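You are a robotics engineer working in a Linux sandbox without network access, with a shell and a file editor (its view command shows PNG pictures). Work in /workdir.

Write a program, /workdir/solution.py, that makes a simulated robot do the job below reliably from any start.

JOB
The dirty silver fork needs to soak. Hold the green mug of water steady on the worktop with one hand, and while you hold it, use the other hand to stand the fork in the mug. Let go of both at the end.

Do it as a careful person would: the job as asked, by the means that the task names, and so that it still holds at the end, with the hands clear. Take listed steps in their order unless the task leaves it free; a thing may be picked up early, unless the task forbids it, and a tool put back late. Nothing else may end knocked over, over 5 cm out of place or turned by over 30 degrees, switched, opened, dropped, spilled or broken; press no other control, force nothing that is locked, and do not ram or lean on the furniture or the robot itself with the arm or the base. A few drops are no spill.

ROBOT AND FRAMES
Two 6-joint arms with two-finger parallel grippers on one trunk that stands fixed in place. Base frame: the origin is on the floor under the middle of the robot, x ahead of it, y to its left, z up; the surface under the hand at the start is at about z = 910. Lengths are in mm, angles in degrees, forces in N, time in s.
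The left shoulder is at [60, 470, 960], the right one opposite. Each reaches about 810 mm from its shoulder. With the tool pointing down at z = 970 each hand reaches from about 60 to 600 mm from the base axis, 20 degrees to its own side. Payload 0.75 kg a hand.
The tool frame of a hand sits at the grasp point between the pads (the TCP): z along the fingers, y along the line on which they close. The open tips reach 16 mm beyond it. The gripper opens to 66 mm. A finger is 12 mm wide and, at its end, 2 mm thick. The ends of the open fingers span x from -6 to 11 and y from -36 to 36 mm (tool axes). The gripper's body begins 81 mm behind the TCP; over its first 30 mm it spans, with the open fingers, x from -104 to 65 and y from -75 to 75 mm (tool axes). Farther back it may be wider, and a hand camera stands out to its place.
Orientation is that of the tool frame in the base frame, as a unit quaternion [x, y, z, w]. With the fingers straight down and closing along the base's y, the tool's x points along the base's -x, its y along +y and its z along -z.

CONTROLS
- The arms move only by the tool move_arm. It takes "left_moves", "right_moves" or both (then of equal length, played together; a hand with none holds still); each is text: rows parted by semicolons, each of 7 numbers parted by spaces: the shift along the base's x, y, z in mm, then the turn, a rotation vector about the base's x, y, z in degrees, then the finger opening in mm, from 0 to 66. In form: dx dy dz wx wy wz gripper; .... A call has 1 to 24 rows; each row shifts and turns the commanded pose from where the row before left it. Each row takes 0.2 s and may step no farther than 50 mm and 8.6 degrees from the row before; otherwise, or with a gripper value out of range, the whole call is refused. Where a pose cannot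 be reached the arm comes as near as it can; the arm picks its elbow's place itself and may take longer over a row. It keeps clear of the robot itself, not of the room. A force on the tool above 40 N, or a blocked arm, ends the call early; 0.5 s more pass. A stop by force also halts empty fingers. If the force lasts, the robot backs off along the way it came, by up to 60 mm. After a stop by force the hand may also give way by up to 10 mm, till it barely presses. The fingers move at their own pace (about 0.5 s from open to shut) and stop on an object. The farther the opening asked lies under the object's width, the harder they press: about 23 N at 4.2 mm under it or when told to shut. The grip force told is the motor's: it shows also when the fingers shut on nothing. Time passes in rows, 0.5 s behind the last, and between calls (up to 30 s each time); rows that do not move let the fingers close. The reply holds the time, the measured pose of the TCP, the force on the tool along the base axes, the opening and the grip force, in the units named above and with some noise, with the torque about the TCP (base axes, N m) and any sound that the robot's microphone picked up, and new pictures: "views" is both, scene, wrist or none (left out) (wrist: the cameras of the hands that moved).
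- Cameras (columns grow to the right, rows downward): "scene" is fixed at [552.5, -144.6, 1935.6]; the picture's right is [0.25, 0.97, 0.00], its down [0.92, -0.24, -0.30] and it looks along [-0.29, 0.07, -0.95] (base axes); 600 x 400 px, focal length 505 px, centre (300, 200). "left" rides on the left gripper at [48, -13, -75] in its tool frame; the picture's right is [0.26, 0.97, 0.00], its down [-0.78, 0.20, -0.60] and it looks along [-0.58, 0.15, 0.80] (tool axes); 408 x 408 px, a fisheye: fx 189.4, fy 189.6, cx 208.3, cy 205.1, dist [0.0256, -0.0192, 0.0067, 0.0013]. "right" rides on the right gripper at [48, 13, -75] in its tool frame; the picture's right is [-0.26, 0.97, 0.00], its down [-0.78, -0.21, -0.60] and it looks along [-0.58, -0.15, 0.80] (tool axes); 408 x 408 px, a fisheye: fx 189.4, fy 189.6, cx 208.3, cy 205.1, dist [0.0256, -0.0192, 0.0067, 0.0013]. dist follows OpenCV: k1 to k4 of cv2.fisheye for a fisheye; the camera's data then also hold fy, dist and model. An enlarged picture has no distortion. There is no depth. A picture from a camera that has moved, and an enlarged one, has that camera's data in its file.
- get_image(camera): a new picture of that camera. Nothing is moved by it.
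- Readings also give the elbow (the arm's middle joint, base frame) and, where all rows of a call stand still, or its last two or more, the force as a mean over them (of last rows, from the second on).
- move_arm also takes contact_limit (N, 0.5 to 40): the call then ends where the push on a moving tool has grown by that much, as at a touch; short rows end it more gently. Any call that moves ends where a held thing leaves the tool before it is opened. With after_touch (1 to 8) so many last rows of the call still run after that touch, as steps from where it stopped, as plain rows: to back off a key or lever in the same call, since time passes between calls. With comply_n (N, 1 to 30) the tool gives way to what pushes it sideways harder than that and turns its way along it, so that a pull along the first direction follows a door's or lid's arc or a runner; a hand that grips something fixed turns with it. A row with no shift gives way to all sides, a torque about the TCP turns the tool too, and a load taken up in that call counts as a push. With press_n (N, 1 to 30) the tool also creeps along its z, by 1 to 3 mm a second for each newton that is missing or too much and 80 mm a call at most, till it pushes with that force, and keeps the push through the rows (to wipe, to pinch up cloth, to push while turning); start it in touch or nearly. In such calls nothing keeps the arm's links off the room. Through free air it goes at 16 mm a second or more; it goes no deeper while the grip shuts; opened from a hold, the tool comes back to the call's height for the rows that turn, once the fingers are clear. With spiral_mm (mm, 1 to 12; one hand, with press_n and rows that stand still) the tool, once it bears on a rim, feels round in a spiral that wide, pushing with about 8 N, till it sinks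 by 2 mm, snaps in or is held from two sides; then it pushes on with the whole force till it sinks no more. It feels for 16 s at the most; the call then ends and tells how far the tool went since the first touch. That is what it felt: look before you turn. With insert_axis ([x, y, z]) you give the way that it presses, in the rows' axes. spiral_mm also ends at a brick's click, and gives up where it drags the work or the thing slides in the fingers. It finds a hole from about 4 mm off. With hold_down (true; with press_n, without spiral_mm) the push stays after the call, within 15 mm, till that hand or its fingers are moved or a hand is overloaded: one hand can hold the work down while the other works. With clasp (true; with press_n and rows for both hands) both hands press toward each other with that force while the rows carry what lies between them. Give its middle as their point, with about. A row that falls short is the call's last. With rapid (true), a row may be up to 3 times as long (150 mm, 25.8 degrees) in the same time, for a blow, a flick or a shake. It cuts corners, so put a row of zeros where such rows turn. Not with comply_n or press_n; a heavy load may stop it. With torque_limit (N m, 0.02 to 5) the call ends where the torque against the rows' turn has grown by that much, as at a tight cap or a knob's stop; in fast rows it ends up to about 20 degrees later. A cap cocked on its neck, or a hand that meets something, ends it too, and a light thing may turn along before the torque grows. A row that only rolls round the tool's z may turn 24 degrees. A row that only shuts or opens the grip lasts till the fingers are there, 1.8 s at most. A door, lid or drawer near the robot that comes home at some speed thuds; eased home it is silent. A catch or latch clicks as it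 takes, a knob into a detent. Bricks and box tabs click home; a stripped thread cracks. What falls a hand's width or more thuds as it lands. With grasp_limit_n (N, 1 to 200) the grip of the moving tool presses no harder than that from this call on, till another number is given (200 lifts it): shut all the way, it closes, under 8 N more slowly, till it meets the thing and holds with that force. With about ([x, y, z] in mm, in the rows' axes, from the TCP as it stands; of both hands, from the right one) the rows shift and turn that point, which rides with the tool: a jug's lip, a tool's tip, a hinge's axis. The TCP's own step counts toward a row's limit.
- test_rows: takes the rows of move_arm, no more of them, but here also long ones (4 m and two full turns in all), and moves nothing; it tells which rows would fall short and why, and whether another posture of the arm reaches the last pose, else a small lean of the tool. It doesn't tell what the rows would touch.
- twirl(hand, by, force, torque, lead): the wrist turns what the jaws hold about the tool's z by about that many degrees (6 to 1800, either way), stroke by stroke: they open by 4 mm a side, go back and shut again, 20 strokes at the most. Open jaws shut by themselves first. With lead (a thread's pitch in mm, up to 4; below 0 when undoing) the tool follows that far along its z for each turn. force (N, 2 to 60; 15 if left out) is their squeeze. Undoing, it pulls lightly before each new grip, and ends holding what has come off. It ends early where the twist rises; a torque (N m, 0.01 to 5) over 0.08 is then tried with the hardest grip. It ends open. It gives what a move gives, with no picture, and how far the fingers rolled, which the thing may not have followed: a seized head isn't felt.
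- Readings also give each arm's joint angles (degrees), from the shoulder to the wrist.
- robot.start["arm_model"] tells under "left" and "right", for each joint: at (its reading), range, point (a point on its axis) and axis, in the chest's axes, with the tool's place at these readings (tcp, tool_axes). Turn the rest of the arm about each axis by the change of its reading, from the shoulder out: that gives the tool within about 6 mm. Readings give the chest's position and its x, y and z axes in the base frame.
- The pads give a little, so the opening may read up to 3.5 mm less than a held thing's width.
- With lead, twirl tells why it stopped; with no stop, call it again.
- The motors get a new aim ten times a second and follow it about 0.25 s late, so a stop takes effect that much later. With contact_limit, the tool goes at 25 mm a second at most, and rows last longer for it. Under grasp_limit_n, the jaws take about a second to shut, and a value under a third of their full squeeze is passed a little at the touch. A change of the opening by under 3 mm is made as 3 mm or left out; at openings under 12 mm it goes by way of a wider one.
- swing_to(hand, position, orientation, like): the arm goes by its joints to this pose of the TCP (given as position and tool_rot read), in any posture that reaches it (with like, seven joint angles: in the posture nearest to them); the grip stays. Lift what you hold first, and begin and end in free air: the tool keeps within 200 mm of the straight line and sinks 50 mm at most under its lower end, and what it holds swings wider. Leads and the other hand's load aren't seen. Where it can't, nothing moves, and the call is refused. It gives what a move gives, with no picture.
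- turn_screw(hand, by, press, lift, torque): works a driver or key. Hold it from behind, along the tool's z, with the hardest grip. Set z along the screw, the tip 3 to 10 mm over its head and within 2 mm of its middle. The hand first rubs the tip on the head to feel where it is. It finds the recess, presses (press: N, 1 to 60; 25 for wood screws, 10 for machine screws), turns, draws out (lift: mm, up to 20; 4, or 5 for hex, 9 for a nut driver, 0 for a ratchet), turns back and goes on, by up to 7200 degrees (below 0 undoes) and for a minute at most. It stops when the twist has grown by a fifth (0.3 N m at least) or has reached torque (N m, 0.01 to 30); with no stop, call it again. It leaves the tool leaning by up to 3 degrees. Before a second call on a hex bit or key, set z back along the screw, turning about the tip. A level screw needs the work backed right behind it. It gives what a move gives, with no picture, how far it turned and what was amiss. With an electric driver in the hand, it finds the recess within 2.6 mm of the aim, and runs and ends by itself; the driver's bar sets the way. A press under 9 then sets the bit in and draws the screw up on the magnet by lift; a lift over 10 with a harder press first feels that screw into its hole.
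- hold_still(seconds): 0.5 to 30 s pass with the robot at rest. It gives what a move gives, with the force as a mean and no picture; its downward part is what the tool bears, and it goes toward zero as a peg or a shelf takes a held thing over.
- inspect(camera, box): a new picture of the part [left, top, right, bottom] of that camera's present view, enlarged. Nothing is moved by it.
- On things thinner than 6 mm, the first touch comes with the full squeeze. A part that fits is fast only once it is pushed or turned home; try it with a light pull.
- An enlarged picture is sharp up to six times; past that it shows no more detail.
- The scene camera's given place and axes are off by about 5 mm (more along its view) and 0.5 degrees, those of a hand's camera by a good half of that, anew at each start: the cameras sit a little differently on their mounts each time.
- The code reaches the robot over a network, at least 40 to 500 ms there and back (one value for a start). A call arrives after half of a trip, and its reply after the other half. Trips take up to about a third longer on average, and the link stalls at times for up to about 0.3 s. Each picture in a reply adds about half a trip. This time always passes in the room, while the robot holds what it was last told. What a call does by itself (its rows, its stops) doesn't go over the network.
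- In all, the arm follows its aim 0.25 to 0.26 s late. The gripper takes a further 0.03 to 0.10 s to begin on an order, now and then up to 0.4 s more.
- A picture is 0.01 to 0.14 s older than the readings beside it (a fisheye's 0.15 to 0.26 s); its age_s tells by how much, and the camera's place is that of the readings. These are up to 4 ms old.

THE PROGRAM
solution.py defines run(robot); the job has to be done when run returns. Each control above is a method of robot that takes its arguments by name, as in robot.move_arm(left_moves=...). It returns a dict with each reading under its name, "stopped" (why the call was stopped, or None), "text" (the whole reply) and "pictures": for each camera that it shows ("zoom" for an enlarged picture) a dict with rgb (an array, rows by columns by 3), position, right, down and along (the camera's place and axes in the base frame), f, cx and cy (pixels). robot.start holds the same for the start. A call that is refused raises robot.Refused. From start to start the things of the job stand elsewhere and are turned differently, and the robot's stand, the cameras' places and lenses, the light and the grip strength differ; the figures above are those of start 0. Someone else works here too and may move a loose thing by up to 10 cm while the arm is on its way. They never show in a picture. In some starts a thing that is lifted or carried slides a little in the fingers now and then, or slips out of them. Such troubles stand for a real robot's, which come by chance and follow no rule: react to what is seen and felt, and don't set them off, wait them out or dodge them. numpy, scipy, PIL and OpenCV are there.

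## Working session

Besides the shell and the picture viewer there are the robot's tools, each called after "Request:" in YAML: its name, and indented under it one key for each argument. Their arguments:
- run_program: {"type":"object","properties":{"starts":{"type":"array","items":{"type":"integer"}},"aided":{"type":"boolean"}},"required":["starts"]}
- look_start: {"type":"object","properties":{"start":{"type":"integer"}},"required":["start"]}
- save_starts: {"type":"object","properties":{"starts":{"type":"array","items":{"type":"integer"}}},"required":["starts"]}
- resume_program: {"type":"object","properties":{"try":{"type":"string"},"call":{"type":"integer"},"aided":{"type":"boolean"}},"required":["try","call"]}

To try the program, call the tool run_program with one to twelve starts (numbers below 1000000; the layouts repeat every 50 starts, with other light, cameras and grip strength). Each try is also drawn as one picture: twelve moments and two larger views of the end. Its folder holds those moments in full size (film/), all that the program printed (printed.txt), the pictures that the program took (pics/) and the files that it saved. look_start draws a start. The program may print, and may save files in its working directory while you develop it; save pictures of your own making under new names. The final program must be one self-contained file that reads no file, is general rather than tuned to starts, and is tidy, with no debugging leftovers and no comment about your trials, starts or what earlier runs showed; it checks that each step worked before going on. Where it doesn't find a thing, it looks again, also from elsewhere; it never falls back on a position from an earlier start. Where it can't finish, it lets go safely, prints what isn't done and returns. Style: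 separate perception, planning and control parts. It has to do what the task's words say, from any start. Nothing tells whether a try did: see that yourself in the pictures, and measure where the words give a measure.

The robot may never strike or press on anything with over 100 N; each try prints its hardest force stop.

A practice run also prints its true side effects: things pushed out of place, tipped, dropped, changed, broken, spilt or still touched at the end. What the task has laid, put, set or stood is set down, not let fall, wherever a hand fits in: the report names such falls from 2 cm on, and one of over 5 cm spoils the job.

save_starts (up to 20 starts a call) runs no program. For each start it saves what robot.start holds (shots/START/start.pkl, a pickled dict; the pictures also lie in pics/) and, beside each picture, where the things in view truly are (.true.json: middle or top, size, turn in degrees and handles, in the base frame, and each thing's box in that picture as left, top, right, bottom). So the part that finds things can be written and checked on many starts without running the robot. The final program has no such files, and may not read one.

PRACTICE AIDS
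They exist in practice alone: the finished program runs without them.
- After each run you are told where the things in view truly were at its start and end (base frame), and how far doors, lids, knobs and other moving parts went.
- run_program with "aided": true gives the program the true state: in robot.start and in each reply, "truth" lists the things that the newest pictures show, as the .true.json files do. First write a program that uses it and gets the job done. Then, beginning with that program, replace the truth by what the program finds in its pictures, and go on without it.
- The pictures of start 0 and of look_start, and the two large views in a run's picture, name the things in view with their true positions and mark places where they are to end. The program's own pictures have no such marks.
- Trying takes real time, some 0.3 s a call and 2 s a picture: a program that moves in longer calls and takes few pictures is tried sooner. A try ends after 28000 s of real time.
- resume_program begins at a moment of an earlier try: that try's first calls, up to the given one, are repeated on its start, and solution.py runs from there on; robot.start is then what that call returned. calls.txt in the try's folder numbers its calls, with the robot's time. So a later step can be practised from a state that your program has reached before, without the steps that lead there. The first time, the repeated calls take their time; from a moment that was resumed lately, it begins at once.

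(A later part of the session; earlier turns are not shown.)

```bash
cd /workdir; cat src/00_head.py src/10_see.py
```

```text
"""Stand the dirty fork in the green mug while the other hand holds the mug steady.

Parts: shapes and geometry, perception (pictures to poses), planning (poses to grips and
paths), control (the arms), and the job, which checks each step before it takes the next.
Lengths are in mm, angles in degrees, forces in N; poses are 4 x 4 matrices in the base frame.
"""
import contextlib
import copy
import itertools
from dataclasses import dataclass

import cv2
import numpy as np
from scipy import ndimage
from scipy.linalg import block_diag
from scipy.spatial.transform import Rotation

HANDS = ("left", "right")
WORKTOP = 910.0
X, Y, Z = np.eye(3)


# ======================================================================================
# Geometry
# ======================================================================================

def unit(v):
    v = np.asarray(v, float)
    return v / np.maximum(np.linalg.norm(v, axis=-1, keepdims=True), 1e-9)


def wrap(angle):
    return (angle + 180.0) % 360.0 - 180.0


def heading(angle):
    """The level unit vector that points this way."""
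    a = np.radians(angle)
    return np.stack([np.cos(a), np.sin(a), np.zeros_like(a)], -1)


def bearing(v):
    return np.degrees(np.arctan2(v[..., 1], v[..., 0]))


def turn(rotvec):
    """The pose that turns by this rotation vector."""
    rotvec = np.asarray(rotvec, float)
    pose = np.tile(np.eye(4), rotvec.shape[:-1] + (1, 1))
    matrices = Rotation.from_rotvec(rotvec.reshape(-1, 3), degrees=True).as_matrix()
    pose[..., :3, :3] = matrices.reshape(rotvec.shape[:-1] + (3, 3))
    return pose


def about(axis, angle):
    return turn(np.asarray(angle, float)[..., None] * axis)


def shift(offset):
    offset = np.asarray(offset, float)
    pose = np.tile(np.eye(4), offset.shape[:-1] + (1, 1))
    pose[..., :3, 3] = offset
    return pose


def place(pose):
    return pose[..., :3, 3]


def carry(pose, points):
    """Points given in a pose's frame, in the frame that the pose is given in."""
    return np.asarray(points, float) @ np.swapaxes(pose[..., :3, :3], -1, -2) + place(pose)[..., None, :]


def spot(pose, point):
    return carry(pose, [point])[..., 0, :]


def inverse(pose):
    return np.linalg.inv(pose)


def gap(start, goal):
    """The shift and the rotation vector, in base axes, that lead from one pose to another."""
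    rotvec = Rotation.from_matrix(goal[:3, :3] @ start[:3, :3].T).as_rotvec(degrees=True)
    return np.concatenate([place(goal) - place(start), rotvec])


def nudge(pose, step):
    """The pose after a step such as gap() gives."""
    moved = turn(step[3:]) @ pose
    moved[:3, 3] = place(pose) + step[:3]
    return moved


def standing(x, y, yaw):
    """The pose of a thing that rests on the worktop."""
    return shift(np.stack(np.broadcast_arrays(x, y, WORKTOP), -1)) @ about(Z, yaw)


def yaw_of(pose):
    return bearing(pose[..., :3, 0])


def grid(*values):
    """Every combination of the values, one array for each kind."""
    return np.array(list(itertools.product(*values)), float).T


# ======================================================================================
# Shapes
# ======================================================================================

# The mug's frame: origin under its middle, x toward the handle, z up.
MUG_RADIUS, MUG_FOOT_RADIUS, MUG_BORE = 39.3, 37.8, 35.3
MUG_HEIGHT, MUG_FLOOR = 95.0, 6.0
HANDLE_WIDTH, HANDLE_THICKNESS = 14.0, 7.5
HANDLE_LINE = np.array([(r, 0.0, z) for r, z in [
    (42, 78.5), (47, 81), (54, 82), (60, 80), (65.5, 76), (70, 70), (72.5, 63), (73, 56),
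    (72, 48.5), (69, 40), (64.5, 32.5), (58.5, 26), (51, 21), (43, 18)]])

# The fork's frame as it lies face up: origin under its middle, x toward the tines, z up.
# Its profile: x, the height of the blade and half its width.
FORK_PROFILE = np.array([
    (-97.5, 1.5, 1.5), (-95, 1.5, 4.3), (-90, 1.5, 5.6), (-80, 1.8, 5.4), (-60, 3.4, 4.9),
    (-45, 5.3, 4.5), (-27, 7.5, 3.9), (-5, 10.5, 2.9), (5, 11.8, 2.5), (15, 12.4, 2.9),
    (20, 12.2, 4.0), (25, 11.3, 6.1), (30, 10.0, 8.3), (35, 8.2, 10.3), (40, 6.2, 11.6),
    (47, 3.7, 12.3), (55, 1.8, 12.2), (62, 1.3, 12.1), (68, 2.2, 12.0), (75, 5.2, 11.8),
    (85, 11.8, 11.5), (97.5, 20.8, 11.0)])
FORK_END = 97.5
FORK_TIP = np.array([FORK_END, 0.0, 20.8])
FORK_RISE = 5.7  # by how much the line from the handle's end to the tips rises


def fork_height(x):
    return np.interp(x, FORK_PROFILE[:, 0], FORK_PROFILE[:, 1])


def fork_half_width(x):
    return np.interp(x, FORK_PROFILE[:, 0], FORK_PROFILE[:, 2])


def fork_points(x, y=0.0):
    x, y = np.broadcast_arrays(np.asarray(x, float), y)
    return np.stack([x, y, fork_height(x)], -1)


def resting_on(*feet):
    """The pose of a fork that rests on three points, given anticlockwise from above, in the
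    frame of its footprint: on the worktop under its neck, with x along its handle."""
    a, b, c = np.array(feet, float)
    up, (butt, neck) = unit(np.cross(b - a, c - a)), fork_points([-80, 0])
    side = unit(np.cross(up, neck - butt))
    footprint = shift(neck - (neck - a) @ up * up)
    footprint[:3, :3] = np.column_stack([np.cross(side, up), side, up])
    return inverse(footprint)


# How the fork may lie: face up, face down, or on either edge.
LIES = (np.eye(4), resting_on((-97, 0, 2.4), (97, 11, 21.7), (97, -11, 21.7)),
        resting_on((-90, 5.6, 1.5), (55, 12.2, 1.8), (97, 11, 20.8)),
        resting_on((-90, -5.6, 1.5), (97, -11, 20.8), (55, -12.2, 1.8)))


@dataclass
class Lying:
    """A fork on the worktop: its footprint, and how much speaks for each of the ways to lie."""
    footprint: np.ndarray
    evidence: tuple = (0.12, 0.0, 0.0, 0.0)

    @property
    def lie(self):
        return LIES[np.argmax(self.evidence)]

    @property
    def pose(self):
        return self.footprint @ self.lie


def fork_balls():
    """Balls (x, y, z, radius) that cover the fork."""
    x = np.linspace(-92, 88, 11)
    return np.column_stack([fork_points(x), np.maximum(fork_half_width(x), 5.0)])


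# The tool's frame is the robot's: z along the fingers, y along the line on which they close.
OPEN = 66.0
TIP_REACH, TIP_HALF_WIDTH = 16.0, 6.0
FINGER_SECTIONS = [  # z, half the distance of the two balls, their radius
    (11, 4.0, 3.0), (2, 6.0, 4.5), (-8, 7.0, 6.3), (-20, 8.5, 8.5), (-36, 11.0, 11.5),
    (-54, 15.0, 13.0), (-72, 9.0, 13.0)]
FINGER_BALLS = 4 * len(FINGER_SECTIONS)


def hand_balls(hand, opening):
    """Balls (x, y, z, radius) that cover a gripper: first the fingers, from the tips on."""
    fingers = [(sx * x, sy * (opening / 2 + 0.85 * r), z, r)
               for z, x, r in FINGER_SECTIONS for sx in (-1, 1) for sy in (-1, 1)]
    rail = [(x, y, -96, 21) for x in (-10, 10) for y in (-58, -29, 0, 29, 58)]
    cameras = [(-88, 0, -116, 32), (-50, 0, -118, 22), (53, 13 if hand == "right" else -13, -78, 15)]
    wrist = [(0, 0, -135, 38), (0, 0, -170, 38), (0, 0, -200, 40)]
    return np.array(fingers + rail + cameras + wrist, float)


def carry_balls(pose, balls):
    centres = carry(pose, balls[:, :3])
    return np.concatenate([centres, np.broadcast_to(balls[:, 3:], centres.shape[:-1] + (1,))], -1)


# ======================================================================================
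# Perception
# ======================================================================================

def blur(image, sigma):
    return cv2.GaussianBlur(image, (0, 0), sigma, borderType=cv2.BORDER_REPLICATE)


def slopes(image, sigma):
    """How much the image changes over sigma pixels, to the right and downward."""
    smooth = blur(image, sigma)
    return [cv2.Sobel(smooth, -1, *way, scale=sigma / 8) for way in ((1, 0), (0, 1))]


def peaks(image, sigma):
    """By how much the image stands out from what is round it."""
    return blur(image, sigma) - blur(image, 3 * sigma)


class View:
    """A picture with its camera."""

    def __init__(self, picture):
        self.eye = np.array(picture["position"], float)
        self.axes = np.array([picture["right"], picture["down"], picture["along"]], float)
        self.focal = np.array([picture["f"], picture.get("fy", picture["f"])], float)
        self.centre = np.array([picture["cx"], picture["cy"]], float)
        self.dist = picture.get("dist")
        self.size = np.array(picture["rgb"].shape[1::-1])
        red, green, blue = cv2.split(np.log(blur(picture["rgb"].astype(np.float32), 0.7) + 10))
        self.light, self.redness, self.warmth = (red + green + blue) / 3, red - green, red - blue
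        self.green = np.clip((green - np.maximum(red, blue) - 0.02) / 0.2, 0, 1)
        self.tinge = green - 0.6 * red - 0.4 * blue

    def moved(self, pose):
        """The same picture with its camera carried by this pose."""
        view = copy.copy(self)
        view.eye, view.axes = spot(pose, self.eye), self.axes @ pose[:3, :3].T
        return view

    def pixels(self, points):
        local = ((np.asarray(points) - self.eye) @ self.axes.T).astype(np.float32)
        across, along = local[..., :2], local[..., 2:]
        if self.dist is None:
            across = across / np.maximum(along, 1e-3)
        else:
            radius = np.maximum(np.hypot(across[..., :1], across[..., 1:]), 1e-6)
            angle = np.arctan2(radius, along)
            across = across / radius * angle * np.polyval([*self.dist[::-1], 1], np.minimum(angle, 1.5) ** 2)
        return (across * self.focal + self.centre).astype(np.float32)

    def shows(self, points):
        pixels = self.pixels(points)
        inside = np.all((pixels > 1) & (pixels < self.size - 2), -1)
        return inside if self.dist is None else inside & (np.linalg.norm(pixels - self.centre, axis=-1) < 0.52 * self.size[0])

    def scale(self, point):
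        """Pixels to a mm at this point."""
        side = unit(np.cross(point - self.eye, self.axes[1]))
        return float(np.linalg.norm(self.pixels(point + side) - self.pixels(point)))

    def directions(self, points, ways):
        """How these ways from the points run in the picture, as complex numbers of length 1."""
        return unit(self.pixels(points + 0.5 * ways) - self.pixels(points)) @ [1, 1j]

    def sample(self, image, points, blend=cv2.INTER_LINEAR):
        """The image's values at a table of points; 0 outside it."""
        return cv2.remap(image, self.pixels(points), None, blend)

    def edges(self, scale):
        """Two layers that hold the edges' doubled angle, whichever side is the darker; 1 for a clear edge."""
        gx, gy = slopes(self.light, max(0.35 * scale, 0.8))
        return np.dstack([gx * gx - gy * gy, 2 * gx * gy]) / (gx * gx + gy * gy + 0.02 ** 2)[..., None]

    def hull(self, points):
        return cv2.convexHull(self.pixels(points).astype(np.int32))

    def cover(self, balls):
        """A mask of the pixels that these balls hide."""
        mask = np.zeros(self.light.shape, np.uint8)
        around = unit(grid(*3 * [(-1, -0.4, 0.4, 1)]).T)
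        for ball in balls:
            if (ball[:3] - self.eye) @ self.axes[2] > ball[3]:
                cv2.fillConvexPoly(mask, self.hull(ball[:3] + ball[3] * around), 1)
        return mask

    def box(self, points, margin):
        """The part of the picture that holds the points and so many mm round them; None if few are in it."""
        shown = points[self.shows(points)]
        if len(shown) < 0.2 * len(points):
            return None
        pixels, pad = self.pixels(shown), min(margin * self.scale(shown.mean(0)), 1.3 * margin)
        low, high = np.clip([pixels.min(0) - pad, pixels.max(0) + pad], 0, self.size)
        return [int(v) for v in (*low, *high)]


class ForkSigns:
    """What tells of the fork in a view: its edges, the red-brown dirt on its tines, its grey handle."""

    TINES = np.array([-10.3, -3.45, 3.45, 10.3])
    DIRT = fork_points(74.0)

    def __init__(self, view, near, grey=0.15):
        self.view, self.scale, self.grey = view, view.scale(near), grey
        self.edges = view.edges(self.scale)
        self.dirt = np.clip(view.redness, 0.06, 0.42) / 0.1
        self.dull = np.clip(view.warmth, 0.0, 0.35) / -0.04

    def image(self, fuzz):
        sigma = max(fuzz * self.scale, 0.6)
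        return np.dstack([blur(self.edges, sigma) * (1 + 0.4 * max(sigma - 1, 0)),
                          peaks(self.dirt, max(sigma, 1.2 * self.scale)), peaks(self.dull, max(sigma, 2.5 * self.scale))])

    def marks(self, pose):
        """Points on the fork, and the weight of each of the image's layers at them."""
        x, side = grid(np.r_[-96.5, -95:20:5.0, 20:51:2.5], (-1, 1))
        outline = fork_points(x, side * fork_half_width(x))
        ways = fork_points(x + 1, side * fork_half_width(x + 1)) - outline
        x, y = grid(np.arange(52, 97, 5.5), self.TINES)
        tines, rising = fork_points(x, y), fork_points(x + 1, y) - fork_points(x, y)
        lines = np.concatenate([outline, [fork_points(-FORK_END)], tines + 1.2 * Y, tines - 1.2 * Y])
        ways = np.concatenate([ways, [Y], rising, rising])
        share = np.r_[np.full(len(outline), 0.75 / len(outline)), 0.05, np.full(2 * len(tines), 0.1 / len(tines))]
        turned = -share * self.view.directions(carry(pose, lines), ways @ pose[:3, :3].T) ** 2
        clean, handle = fork_points(*grid((33, 38), (-6, 0, 6))), fork_points(np.arange(-92, 42, 7.0))
        weights = block_diag(np.column_stack([turned.real, turned.imag]),
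                             np.r_[np.full(len(tines), 0.8 / len(tines)), np.full(len(clean), -0.2 / len(clean))][:, None],
                             np.full((len(handle), 1), self.grey / len(handle)))
        return np.concatenate([lines, tines, clean, handle]), weights


class MugSigns:
    """What tells of the mug's body in a view: the outline of its green wall and the green line round its rim."""

    def __init__(self, view, near):
        self.view, self.scale = view, view.scale(near)
        cast = min(np.percentile(view.tinge[view.light >= np.median(view.light)], 35), 0.05)
        self.green = np.clip((view.tinge - cast - 0.02) / 0.17, 0, 1).astype(np.float32)

    def image(self, fuzz):
        sigma = max(fuzz * self.scale, 0.7)
        line = 3 * peaks(self.green, max(sigma, 1.2 * self.scale))
        return np.dstack([*(2.5 * slope for slope in slopes(self.green, sigma)), line])

    def marks(self, pose):
        eye = spot(inverse(pose), self.view.eye)
        toward, half = bearing(eye), np.degrees(np.arccos(MUG_RADIUS / max(np.hypot(*eye[:2]), MUG_RADIUS + 1)))
        near, far = heading(toward + half * np.linspace(-1, 1, 24)), heading(toward + np.linspace(half, 360 - half, 24))
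        rises = np.linspace(8, MUG_HEIGHT - 4, 16)[:, None] * Z
        top = (MUG_HEIGHT - 0.5) * Z
        left, right = (MUG_RADIUS * near[k] + rises for k in (0, -1))
        # Each stretch of the outline runs with the green on its right in the picture.
        stretches = [left, MUG_FOOT_RADIUS * near[::-1] + Z, right[::-1], (MUG_RADIUS - 1) * near + top]
        lines = np.concatenate([(s[1:] + s[:-1]) / 2 for s in stretches])
        ways = np.concatenate([np.diff(s, axis=0) for s in stretches])
        seen = carry(pose, lines)
        lengths = np.linalg.norm(np.cross(ways, unit(lines - eye)), axis=1)
        inward = 1j * self.view.directions(seen, unit(ways) @ pose[:3, :3].T) * lengths
        ring = (MUG_RADIUS - 0.8) * far + top
        open_top = np.clip((eye[2] - MUG_HEIGHT) / np.hypot(*eye[:2]) - 0.2, 0, 1)
        weights = block_diag(np.column_stack([inward.real, inward.imag]),
                             np.full((len(ring), 1), open_top * np.radians(360 - 2 * half) * MUG_RADIUS / len(ring)))
        return np.concatenate([lines, ring]), weights / np.linalg.norm(weights, axis=1).sum()


def match(signs, image, marks, poses):
    """How well the picture agrees with the thing at each of the poses, for each layer of the image."""
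    points, weights = marks
    return (signs.view.sample(image, carry(poses, points)) * weights).sum(1)


def fit(signs, poser, spread, fuzzes=(4, 4, 2.5, 2.5, 1.5, 1.5, 1, 1, 0.6, 0.6, 0.6), first=8000):
    """The pose at which a thing agrees best with its signs in some views, and how well, by view and layer.

    poser makes poses of rows of numbers, which are expected to lie about 0 with this spread."""
    random = np.random.default_rng(0)
    spread = np.asarray(spread, float)
    tried, best, images = 1.2 * random.normal(size=(first, len(spread))), np.zeros((1, len(spread))), {}
    for fuzz in fuzzes:
        if fuzz not in images:
            images[fuzz] = [one.image(fuzz) for one in signs]
        likeliest, poses = poser(best[:1] * spread)[0], poser(tried * spread)
        layers = np.stack([match(one, image, one.marks(likeliest), poses) for one, image in zip(signs, images[fuzz])], 1)
        order = np.argsort(0.006 * (tried ** 2).sum(1) - layers.sum((1, 2)))[:40]
        best = tried[order]
        a, b, c = best[random.integers(len(best), size=(3, 700))]
        tried = np.concatenate([best, a + 0.5 * (b - c) + 0.03 * fuzz * random.normal(size=a.shape)])
    return poser(best[:8].mean(0, keepdims=True) * spread)[0], layers[order[0]]


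def near_pose(pose, pivot=(0.0, 0.0, 0.0)):
    """A poser for shifts along, and turns about, a pose's own axes."""
    return lambda rows: pose @ shift(pivot + rows[:, :3]) @ turn(rows[:, 3:]) @ shift(-np.asarray(pivot))


def fit_mug(view, mug, spread, lift=0.0, tilt=0.0, known_turn=True):
    """The mug's pose in a view, looked for near this pose, and how well its body and its handle are seen."""
    signs = MugSigns(view, spot(mug, 70 * Z))
    fuzzes = ((4, 4, 2.5, 2.5) if tilt else (1.5,)) + (1.5, 1.5, 1, 1, 0.6, 0.6)
    body, layers = fit([signs], near_pose(mug, 70 * Z), (spread, spread, lift, tilt, tilt, 0), fuzzes, 12000)

    circle = MUG_RADIUS * heading(np.arange(0, 360, 10.0))
    hull = view.hull(carry(body, np.concatenate([circle, circle + MUG_HEIGHT * Z])))
    outline = cv2.polylines(np.ones_like(view.green), [hull], True, 0, int(4 * signs.scale) + 1)
    beyond = cv2.fillConvexPoly(outline * (2 * view.green - 1), hull, 0)
    edges = blur(view.edges(signs.scale) * outline[..., None], signs.scale)

    turns = np.arange(-15, 15.1, 0.5) if known_turn else np.arange(0, 360.0)
    poses = body @ about(Z, turns)
    line = carry(poses, HANDLE_LINE)
    middle, ways = line[:, 1:-1], unit(line[:, 2:] - line[:, :-2])
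    side = unit(np.cross(ways, middle - view.eye))
    broad = np.sum(side * poses[:, None, :3, 1], -1, keepdims=True) ** 2
    half = side / 2 * np.sqrt(broad * HANDLE_WIDTH ** 2 + (1 - broad) * HANDLE_THICKNESS ** 2)
    green = np.mean([view.sample(beyond, middle + k * half) for k in (-0.8, 0, 0.8)], (0, 2))
    edge = np.mean([view.sample(edges, middle + k * half) @ [1, -1j] * -view.directions(middle, ways) ** 2
                    for k in (-1, 1)], (0, 2)).real
    best = np.argmax(green + edge - known_turn * 0.03 * (turns / 5) ** 2)
    return poses[best], layers.sum(), green[best] + edge[best]


def fit_fork(view, fork, spread, twist, lift=0.0, tilt=0.0):
    """The lying fork in a view, looked for near this one, and how well its outline and its dirt are seen."""
    signs, poser = ForkSigns(view, place(fork.footprint)), near_pose(fork.footprint)
    fits = [fit([signs], lambda rows: poser(rows) @ lie, (spread, spread, lift, tilt, tilt, twist)) for lie in LIES]
    evidence = np.add(fork.evidence, [layers[0, :3].sum() for _, layers in fits])
    pose, (layers,) = fits[evidence.argmax()]
    return Lying(pose @ inverse(LIES[evidence.argmax()]), tuple(evidence)), layers[:2].sum(), layers[2]


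def fit_held_fork(view, tool, held):
    """The fork's pose in the tool, after it may have slid or swung in the fingers, and how well it is seen."""
    pinch = spot(inverse(held), 10 * Z)
    signs = ForkSigns(view.moved(inverse(tool)), spot(held, 30 * X), grey=0)
    pose, (layers,) = fit([signs], near_pose(held, pinch), (9, 2, 2.5, 2, 5, 1.5))
    return pose, layers[:2].sum(), layers[2]


def fit_raised_fork(views, fork, spread, tilt):
    """The pose of the fork in the air, looked for near this pose, and how well each view shows it there."""
    signs = [ForkSigns(view, spot(fork, ForkSigns.DIRT), grey=0) for view in views]
    foot = shift(spot(fork, ForkSigns.DIRT))
    poser = lambda rows: foot @ shift(rows[:, :3]) @ turn(rows[:, 3:]) @ inverse(foot) @ fork
    pose, layers = fit(signs, poser, (*spread, tilt, tilt, tilt), (6, 4, 4, 2.5, 2.5, 1.5, 1.5, 1, 1, 0.6, 0.6))
    return pose, layers[:, :2].sum(1), layers[:, 2]


def scan(signs, groups, cap):
    """The best score and pose of all, over some views; each group holds poses that are turned about alike."""
    images = [one.image(2.5) for one in signs]
    scores = [sum(np.minimum(match(one, image, one.marks(poses[len(poses) // 2]), poses), cap).sum(1)
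                  for one, image in zip(signs, images)) for poses in groups]
    group = np.argmax([score.max() for score in scores])
    return scores[group].max(), groups[group][scores[group].argmax()]


def fit_standing_fork(views, mug):
    """The pose of a fork that leans in the mug, and how well each view shows its outline and its dirt."""
    signs = [ForkSigns(view, spot(mug, 60 * Z), grey=0) for view in views]
    for one, view in zip(signs, views):
        rim = view.hull(carry(mug, (MUG_BORE + 2) * heading(np.arange(0, 360, 10.0)) + MUG_HEIGHT * Z))
        of_mug = cv2.polylines((view.green > 0.5).astype(np.uint8), [rim], True, 1, int(4 * one.scale) + 1)
        one.edges[ndimage.binary_dilation(of_mug, iterations=int(2 * one.scale) + 1)] = 0
    ahead, aside, lean = grid((-30, -23, -16), (-8, -4, 0, 4, 8), (24, 29, 34, 39, 44))
    leaning = shift(np.column_stack([ahead, aside, 0 * lean + MUG_FLOOR + 2])) @ about(Y, lean)
    upright = about(Y, 90.0 + FORK_RISE) @ shift(-FORK_TIP)
    _, fork = scan(signs, [mug @ about(Z, toward) @ leaning @ about(Z, facing) @ upright
                           for toward, facing in grid(np.arange(0, 360, 3), (0, 180)).T], [1, 1, 0.15, 0])
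    pose, layers = fit(signs, near_pose(fork), (3, 3, 3, 8, 2, 2), (2.5, 1.5, 1.5, 1, 1, 0.6, 0.6))
    return pose, layers[:, :2].sum(1), layers[:, 2]
```

```bash
cd /workdir; cat src/12_map.py src/20_eyes.py src/30_kin.py
```

```text
# ---- Looking over the whole worktop ---------------------------------------------------

CELL = 4.0
MAP_X, MAP_Y = np.arange(120, 901, CELL), np.arange(-760, 761, CELL)


def level(height):
    """The points of the worktop's map, at this height above it."""
    return np.stack(np.broadcast_arrays(MAP_X[:, None], MAP_Y, WORKTOP + height), -1)


def disc(radius):
    return cv2.getStructuringElement(cv2.MORPH_ELLIPSE, (2 * int(radius + 0.5) + 1,) * 2)


def open_worktop(view, known=0):
    """A mask of the smooth, evenly coloured stretch of worktop; what is known already counts as part of it."""
    points = level(0)[(MAP_X > 320) & (MAP_X < 580)][:, np.abs(MAP_Y) < 420]
    colours = view.sample(np.dstack([view.light, view.redness, view.warmth]), points)[view.shows(points)]
    light, redness, warmth = np.median(colours[colours[:, 0] > np.percentile(colours[:, 0], 80) - 0.5], 0)
    marked = ((np.hypot(*slopes(view.light, 1.0)) > 0.045) | (np.hypot(*slopes(view.warmth, 1.2)) > 0.028)
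              | (view.light < light - 0.7)
              | (blur(view.warmth, 1.5) < warmth - 0.03) & (blur(view.light, 1.5) < light - 0.05)
              | (np.abs(blur(view.redness, 1.2) - redness) > 0.06) & (view.light < light + 0.15))
    scale = view.scale(points[view.shows(points)].mean(0))
    patches = ndimage.label(marked & (known == 0))[0]
    plain = (patches == 0) | (np.bincount(patches.ravel())[patches] < 60 * scale ** 2)
    stretches = ndimage.label(cv2.morphologyEx(plain.astype(np.uint8), cv2.MORPH_OPEN, disc(14 * scale)))[0]
    sizes = np.bincount(view.sample(stretches.astype(np.float32), points, cv2.INTER_NEAREST).astype(int).ravel(), minlength=2)
    return (stretches == 1 + sizes[1:].argmax()).astype(np.uint8)


def summits(points, values, least, count):
    """The points at the highest summits of a map, within the robot's reach."""
    values = np.where((points[..., 0] < 760) & (np.abs(points[..., 1]) < 600), values, 0)
    found = (values == ndimage.maximum_filter(values, 17)) & (values > least)
    return points[found][np.argsort(-values[found])[:count]]


def mug_guesses(view):
    """Poses near which the mug may stand: where the view is green, the nearest to the robot's middle first."""
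    points = level(65)
    found = summits(points, blur(view.sample(view.green, points) * view.shows(points), 6), 0.03, 6)
    return [standing(x, y, 0.0) for x, y, _ in sorted(found, key=lambda p: np.hypot(p[0] - 400, p[1]))[:3]]


def fork_guesses(view):
    """Poses near which the fork may lie: a red-brown patch on the worktop with a handle to it, the likeliest first."""
    points = level(7)
    shown = view.shows(points)
    redness = view.sample(blur(np.clip(view.redness, 0.02, 0.35), 1.0), points)
    redness = peaks(np.where(shown, redness, np.median(redness[shown])), 2)
    bare = cv2.filter2D(view.sample(open_worktop(view), points), cv2.CV_32F, disc(12) / disc(12).sum())
    x, y = grid((-6, -3, 0, 3, 6), (-6, -3, 0, 3, 6))
    guesses = []
    for patch in summits(points, redness * (bare > 0.2), 0.005, 6):
        score, pose = scan([ForkSigns(view, patch)], [standing(patch[0] + x, patch[1] + y, yaw) @ shift(-66 * X)
                                                      for yaw in np.arange(0, 360, 4.0)], 0.25)
        beside = carry(pose, fork_points(*grid(np.arange(-95, 96, 10), (-26, 26))))
        sides = bare[map_index(beside)].reshape(-1, 2).mean(0)
        if sides.min() > 0.22:
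            guesses.append((score + 0.5 * sides.mean(), pose))
    return [pose for score, pose in sorted(guesses, key=lambda item: -item[0])[:3]]


def map_index(points):
    return tuple(np.clip(np.rint((points[..., k] - axis[0]) / CELL), 0, len(axis) - 1).astype(int)
                 for k, axis in enumerate((MAP_X, MAP_Y)))


class Worktop:
    """What else stands on the worktop. Whatever is narrow is taken to be low, the rest to be as
    tall as the pictures allow, and large things to overhang their foot. Later views, lined up
    by the mug, fill in what the earlier ones don't show."""

    HEIGHTS = np.array([20.0, 50.0, 80.0, 105.0, 130.0])

    def __init__(self, views, robot, mug, fork):
        circle = np.column_stack([26 * heading(np.arange(0, 360, 30.0)), np.full(12, 22.0)])
        body = np.concatenate([circle + [0, 0, z, 0] for z in (5, 30, 55, 82)])
        handle = np.column_stack([HANDLE_LINE, np.full(len(HANDLE_LINE), 15.0)])
        known = np.concatenate([carry_balls(mug, np.concatenate([body, handle])),
                                carry_balls(fork, fork_balls() + [0, 0, 0, 9])])
        heights, seen = np.full(level(0).shape[:2], self.HEIGHTS[-1]), np.zeros(level(0).shape[:2], bool)
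        for view in views:
            hidden = view.cover(robot + [0, 0, 0, 12])
            there, body, _ = fit_mug(view, mug, 22)
            view = view.moved(shift(place(mug) - place(there))) if body > 0.24 else view
            bare = open_worktop(view, view.cover(known) | hidden) & (1 - hidden)
            column = np.cumprod([1 - view.sample(bare, level(h)) for h in (0, *self.HEIGHTS[:-1])], 0)
            new = ~seen & view.shows(level(0)) & (view.sample(hidden, level(0)) == 0)
            heights[new], seen = (column * self.HEIGHTS[:, None, None]).max(0)[new], seen | new
        free = seen & (heights == 0)
        self.front = np.median(MAP_X[free[:, np.abs(MAP_Y) < 250].argmax(0)])
        heights[MAP_X < self.front + 20] = 0
        broad, large = (cv2.dilate(cv2.erode(np.uint8(heights > 0), disc(core / CELL)), disc(reach / CELL))
                        for core, reach in ((30, 30), (105, 200)))
        heights = np.where(broad, heights, np.minimum(heights, self.HEIGHTS[0]))
        heights = np.maximum(heights, cv2.dilate(heights * large, disc(28 / CELL)))
        self.free, self.heights = ndimage.distance_transform_edt(free, CELL), heights
        self.distances = np.dstack([ndimage.distance_transform_edt(heights < h, CELL) for h in self.HEIGHTS])

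    def room(self, balls):
        """How much bare worktop there is round these balls."""
        return (self.free[map_index(balls)] - balls[..., 3]).min(-1)

    def headroom(self, balls):
        """How far these balls are from the nearest thing."""
        above = np.maximum(balls[..., 2:3] - WORKTOP - self.HEIGHTS, 0)
        return (np.hypot(self.distances[map_index(balls)], above).min(-1) - balls[..., 3]).min(-1)


# ---- Taking pictures and judging them ------------------------------------------------

def mug_outline(mug):
    ring = MUG_RADIUS * heading(np.arange(0, 360, 30.0))
    return carry(mug, np.concatenate([ring, ring + MUG_HEIGHT * Z, HANDLE_LINE[::3]]))


def fork_outline(fork, start=-FORK_END):
    return carry(fork, fork_points(*grid(np.linspace(start, FORK_END, 20), (-6, 6))))


class Eyes:
    """Finds the mug and the fork. What a hand's camera finds is given as that arm's readings
    have it, errors included, so that the arm can go there by them. None: it isn't seen."""

    def __init__(self, robot, arms):
        self.robot, self.arms = robot, arms
        self.cameras = {name: View(picture) for name, picture in robot.start["pictures"].items()}
        for hand, arm in arms.items():
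            self.cameras[hand] = self.cameras[hand].moved(inverse(arm.pose))

    def picture(self, camera):
        return View(self.robot.get_image(camera=camera)["pictures"][camera])

    def zoom(self, camera, points, margin):
        view = self.cameras[camera]
        box = (view if camera == "scene" else view.moved(self.arms[camera].pose)).box(points, margin)
        return box and View(self.robot.inspect(camera=camera, box=box)["pictures"]["zoom"])

    def find_mug(self, views):
        for camera, view in views.items():
            for guess in mug_guesses(view):
                zoom = self.zoom(camera, mug_outline(guess)[:24], 80)
                if zoom:
                    mug, body, handle = fit_mug(zoom, guess, 32, known_turn=False)
                    if body > 0.2 and handle > 0.2:
                        return mug
        return None

    def find_fork(self, views, mug):
        for camera, view in views.items():
            for guess in fork_guesses(view):
                zoom = self.zoom(camera, fork_outline(guess), 30)
                if zoom:
                    fork, outline, dirt = fit_fork(zoom, Lying(guess), 8, 5)
                    if outline > 0.38 and dirt > 0.14 and mug_clearance(carry_balls(fork.pose, fork_balls()), mug) > -20:
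                        return fork
        return None

    def mug_near(self, camera, mug, also=np.zeros((0, 3))):
        """The mug, near where it was, and a view of it and of some more points, put right by where it was."""
        view = self.zoom(camera, np.concatenate([mug_outline(mug), also]), 28)
        if view:
            pose, body, _ = fit_mug(view, mug, 14) if camera == "scene" else fit_mug(view, mug, 14, 9, 2.5)
            if body > 0.24:
                return pose, view.moved(mug @ inverse(pose))
        return None, view

    def fork_from_hand(self, hand, fork, doubt):
        """The lying fork in a hand's camera, near where it was; doubt is 1 for a first look."""
        view = self.zoom(hand, fork_outline(fork.pose), 35 * doubt)
        if view:
            seen, outline, dirt = fit_fork(view, fork, 16 * doubt, 5 * doubt, 9 * doubt, 2.5 * doubt)
            if outline > 0.4 and (dirt > 0.08 or not view.shows(spot(seen.pose, ForkSigns.DIRT))):
                return seen
        return None

    def fork_in_hand(self, hand, held):
        """The fork's pose in the tool as it is now, or as it was if the camera doesn't show it with its tines."""
        tool = self.arms[hand].pose
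        view = self.zoom(hand, fork_outline(tool @ held), 18)
        if view:
            pose, outline, dirt = fit_held_fork(view, tool, held)
            if outline > 0.42 and dirt > 0.25:
                return pose
        return held

    def fork_over_mug(self, views, fork):
        """The fork in the air, from views that agree on where the mug stands. It has to show from two sides."""
        pose, outline, dirt = fit_raised_fork(views, fork, (13, 13, 11), 3)
        shown = (dirt > 0.04) & (outline + np.minimum(dirt, 0.25) > 0.4)
        sights = unit(spot(pose, FORK_TIP) - np.array([view.eye for view in views]))[shown]
        return pose if (np.abs(sights @ sights.T) < np.cos(np.radians(25))).any() else None

    def fork_stands(self, views, mug):
        """Whether the fork leans in the mug: plainly in the first view, from above, or else in two views."""
        _, outline, dirt = fit_standing_fork(views, mug)
        shown = outline + np.minimum(dirt, 0.15)
        return shown[0] > 0.26 or (shown > 0.18).sum() >= 2


# ======================================================================================
# Planning
# ======================================================================================

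class Kinematics:
    """One arm as a chain: swivel, shoulder, elbow, forearm roll, wrist bend, tool roll."""

    TOOL_AT_ZERO = np.array([[0, 0, 1, 0], [0, 1, 0, 0], [-1, 0, 0, 0], [0, 0, 0, 1]], float)
    USED = [0, 1, 3, 4, 5, 6]

    def __init__(self, hand, start):
        model = start["arm_model"][hand]
        points = np.array(model["point"]) + start["chest position"]
        shoulder, elbow, wrist = points[[1, 3, 5]]
        self.hand, self.shoulder = hand, shoulder
        self.upper, self.fore = np.linalg.norm(elbow - shoulder), np.linalg.norm(wrist - elbow)
        self.palm = np.linalg.norm(np.add(model["tcp"], start["chest position"]) - wrist)
        mirror = np.sign(model["axis"][0][2])
        self.signs = np.array([mirror, 1, 1, mirror, 1, mirror])
        self.low, self.high = np.array(model["range"])[self.USED].T
        at = self.angles(model["at"])
        upper = elbow - shoulder
        self.crook = np.degrees(np.arctan2(upper @ heading(at[0]), upper[2])) - at[1]  # the elbow's angle when straight
        self.reserve = 8.0  # how much reach a plan has to leave unused

    def angles(self, reading):
        return np.array(reading)[self.USED] * self.signs

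    def joints(self, q):
        """Where the elbow and the wrist are."""
        out = heading(q[..., 0])
        lean, dip = np.radians(q[..., 1:2] + self.crook), np.radians(q[..., 1:2] + q[..., 2:3] - 90)
        elbow = self.shoulder + self.upper * (np.sin(lean) * out + np.cos(lean) * Z)
        return elbow, elbow + self.fore * (np.cos(dip) * out - np.sin(dip) * Z)

    def forward(self, q):
        q = np.asarray(q, float)
        return (shift(self.joints(q)[1]) @ about(Z, q[..., 0]) @ about(Y, q[..., 1] + q[..., 2] - 90)
                @ about(X, q[..., 3]) @ about(Y, q[..., 4]) @ about(X, q[..., 5])
                @ self.TOOL_AT_ZERO @ shift(self.palm * Z))

    def solve(self, pose, like=None):
        """Joint angles for tool poses, and how much reach is left (below 0: out of reach).

        Of the wrist's two postures it is the one with the less rolled forearm, or the one
        that is nearer to the angles in like."""
        offset = place(pose) - self.palm * pose[..., :3, 2] - self.shoulder
        distance = np.linalg.norm(offset, axis=-1)
        a, b = self.upper, self.fore
        span = np.clip(distance, abs(a - b) + 1, a + b)
        inner = np.degrees(np.arccos(np.clip((a * a + b * b - span ** 2) / (2 * a * b), -1, 1)))
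        rise = np.degrees(np.arcsin(offset[..., 2] / distance)
                          + np.arccos(np.clip((a * a + span ** 2 - b * b) / (2 * a * span), -1, 1)))
        swivel, shoulder, elbow = bearing(offset), 90 - rise - self.crook, 180 + self.crook - inner
        m = about(Y, 90 - shoulder - elbow) @ about(Z, -swivel) @ pose @ self.TOOL_AT_ZERO.T
        bend = np.degrees(np.arccos(np.clip(m[..., 0, 0], -1, 1)))
        roll = np.degrees(np.arctan2(m[..., 1, 0], -m[..., 2, 0]))
        spin = np.degrees(np.arctan2(m[..., 0, 1], m[..., 0, 2]))
        first = np.stack([swivel, shoulder, elbow, roll, bend, spin], -1)
        second = np.stack([swivel, shoulder, elbow, wrap(roll + 180), -bend, wrap(spin + 180)], -1)
        if like is None:
            swap = np.abs(roll) > 135
        else:
            swap = np.abs(second - like).sum(-1) < np.abs(first - like).sum(-1)
        return np.where(swap[..., None], second, first), a + b - distance

    def strain(self, q, spare_reach):
        """A cost that grows toward the limits of the arm and is infinite at them."""
        margin = np.minimum(q - self.low, self.high - q)[..., [0, 1, 3, 4, 5]].min(-1)
        cost = (ramp(margin, 20, 4) + 1.5 * ramp(spare_reach, 55, 8) + 0.8 * ramp(np.abs(q[..., 4]), 22, 0)
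                + 0.3 * ramp(-np.abs(q[..., 3]), -80, -140))
        return np.where((margin < 4) | (spare_reach < self.reserve) | (q[..., 2] > self.high[2] - 12), np.inf, cost)

    def balls(self, q, opening, held=None):
        """Balls that cover the gripper, the links, and the fork if it is held at this pose in the tool."""
        tool = self.forward(q)
        elbow, wrist = self.joints(q)
        links = [wrist + t * (elbow - wrist) for t in (0.17, 0.35, 0.55, 0.78, 1.0)]
        links += [elbow + t * (self.shoulder - elbow) for t in (0.25, 0.5)]
        links = np.stack(links, -2)
        parts = [carry_balls(tool, hand_balls(self.hand, opening)),
                 np.concatenate([links, np.full(links.shape[:-1] + (1,), 38.0)], -1)]
        if held is not None:
            parts.append(carry_balls(tool @ held, fork_balls()))
        return np.concatenate(parts, -2)


def ramp(value, free, full):
    """0 on the far side of free, 1 at full, growing as a square."""
    return np.maximum((free - value) / (free - full), 0.0) ** 2


def clearance(first, second):
    """The least distance between two sets of balls; leading axes are broadcast."""
    middle = np.array([450.0, 0.0, 1000.0, 0.0])
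    first, second = (first - middle).astype(np.float32), (second - middle).astype(np.float32)
    a, b = first[..., :3], second[..., :3]
    squares = (a * a).sum(-1)[..., :, None] + (b * b).sum(-1)[..., None, :] - 2 * a @ np.swapaxes(b, -1, -2)
    return (np.sqrt(np.maximum(squares, 0)) - first[..., :, None, 3] - second[..., None, :, 3]).min((-1, -2))


def mug_clearance(balls, mug):
    """The least distance from the balls to the mug, taken as a solid body with its handle."""
    local = carry(inverse(mug), balls[..., :3])
    side, above = np.hypot(local[..., 0], local[..., 1]) - MUG_RADIUS, local[..., 2] - MUG_HEIGHT
    body = np.hypot(np.maximum(side, 0), np.maximum(above, 0)) + np.minimum(np.maximum(side, above), 0)
    handle = carry_balls(mug, np.column_stack([HANDLE_LINE[::2], np.full(7, HANDLE_WIDTH / 2)]))
    return np.minimum((body - balls[..., 3]).min(-1), clearance(balls, handle))


def height(balls):
    """How far the lowest of the balls is above the worktop."""
    return (balls[..., 2] - balls[..., 3]).min(-1) - WORKTOP
```

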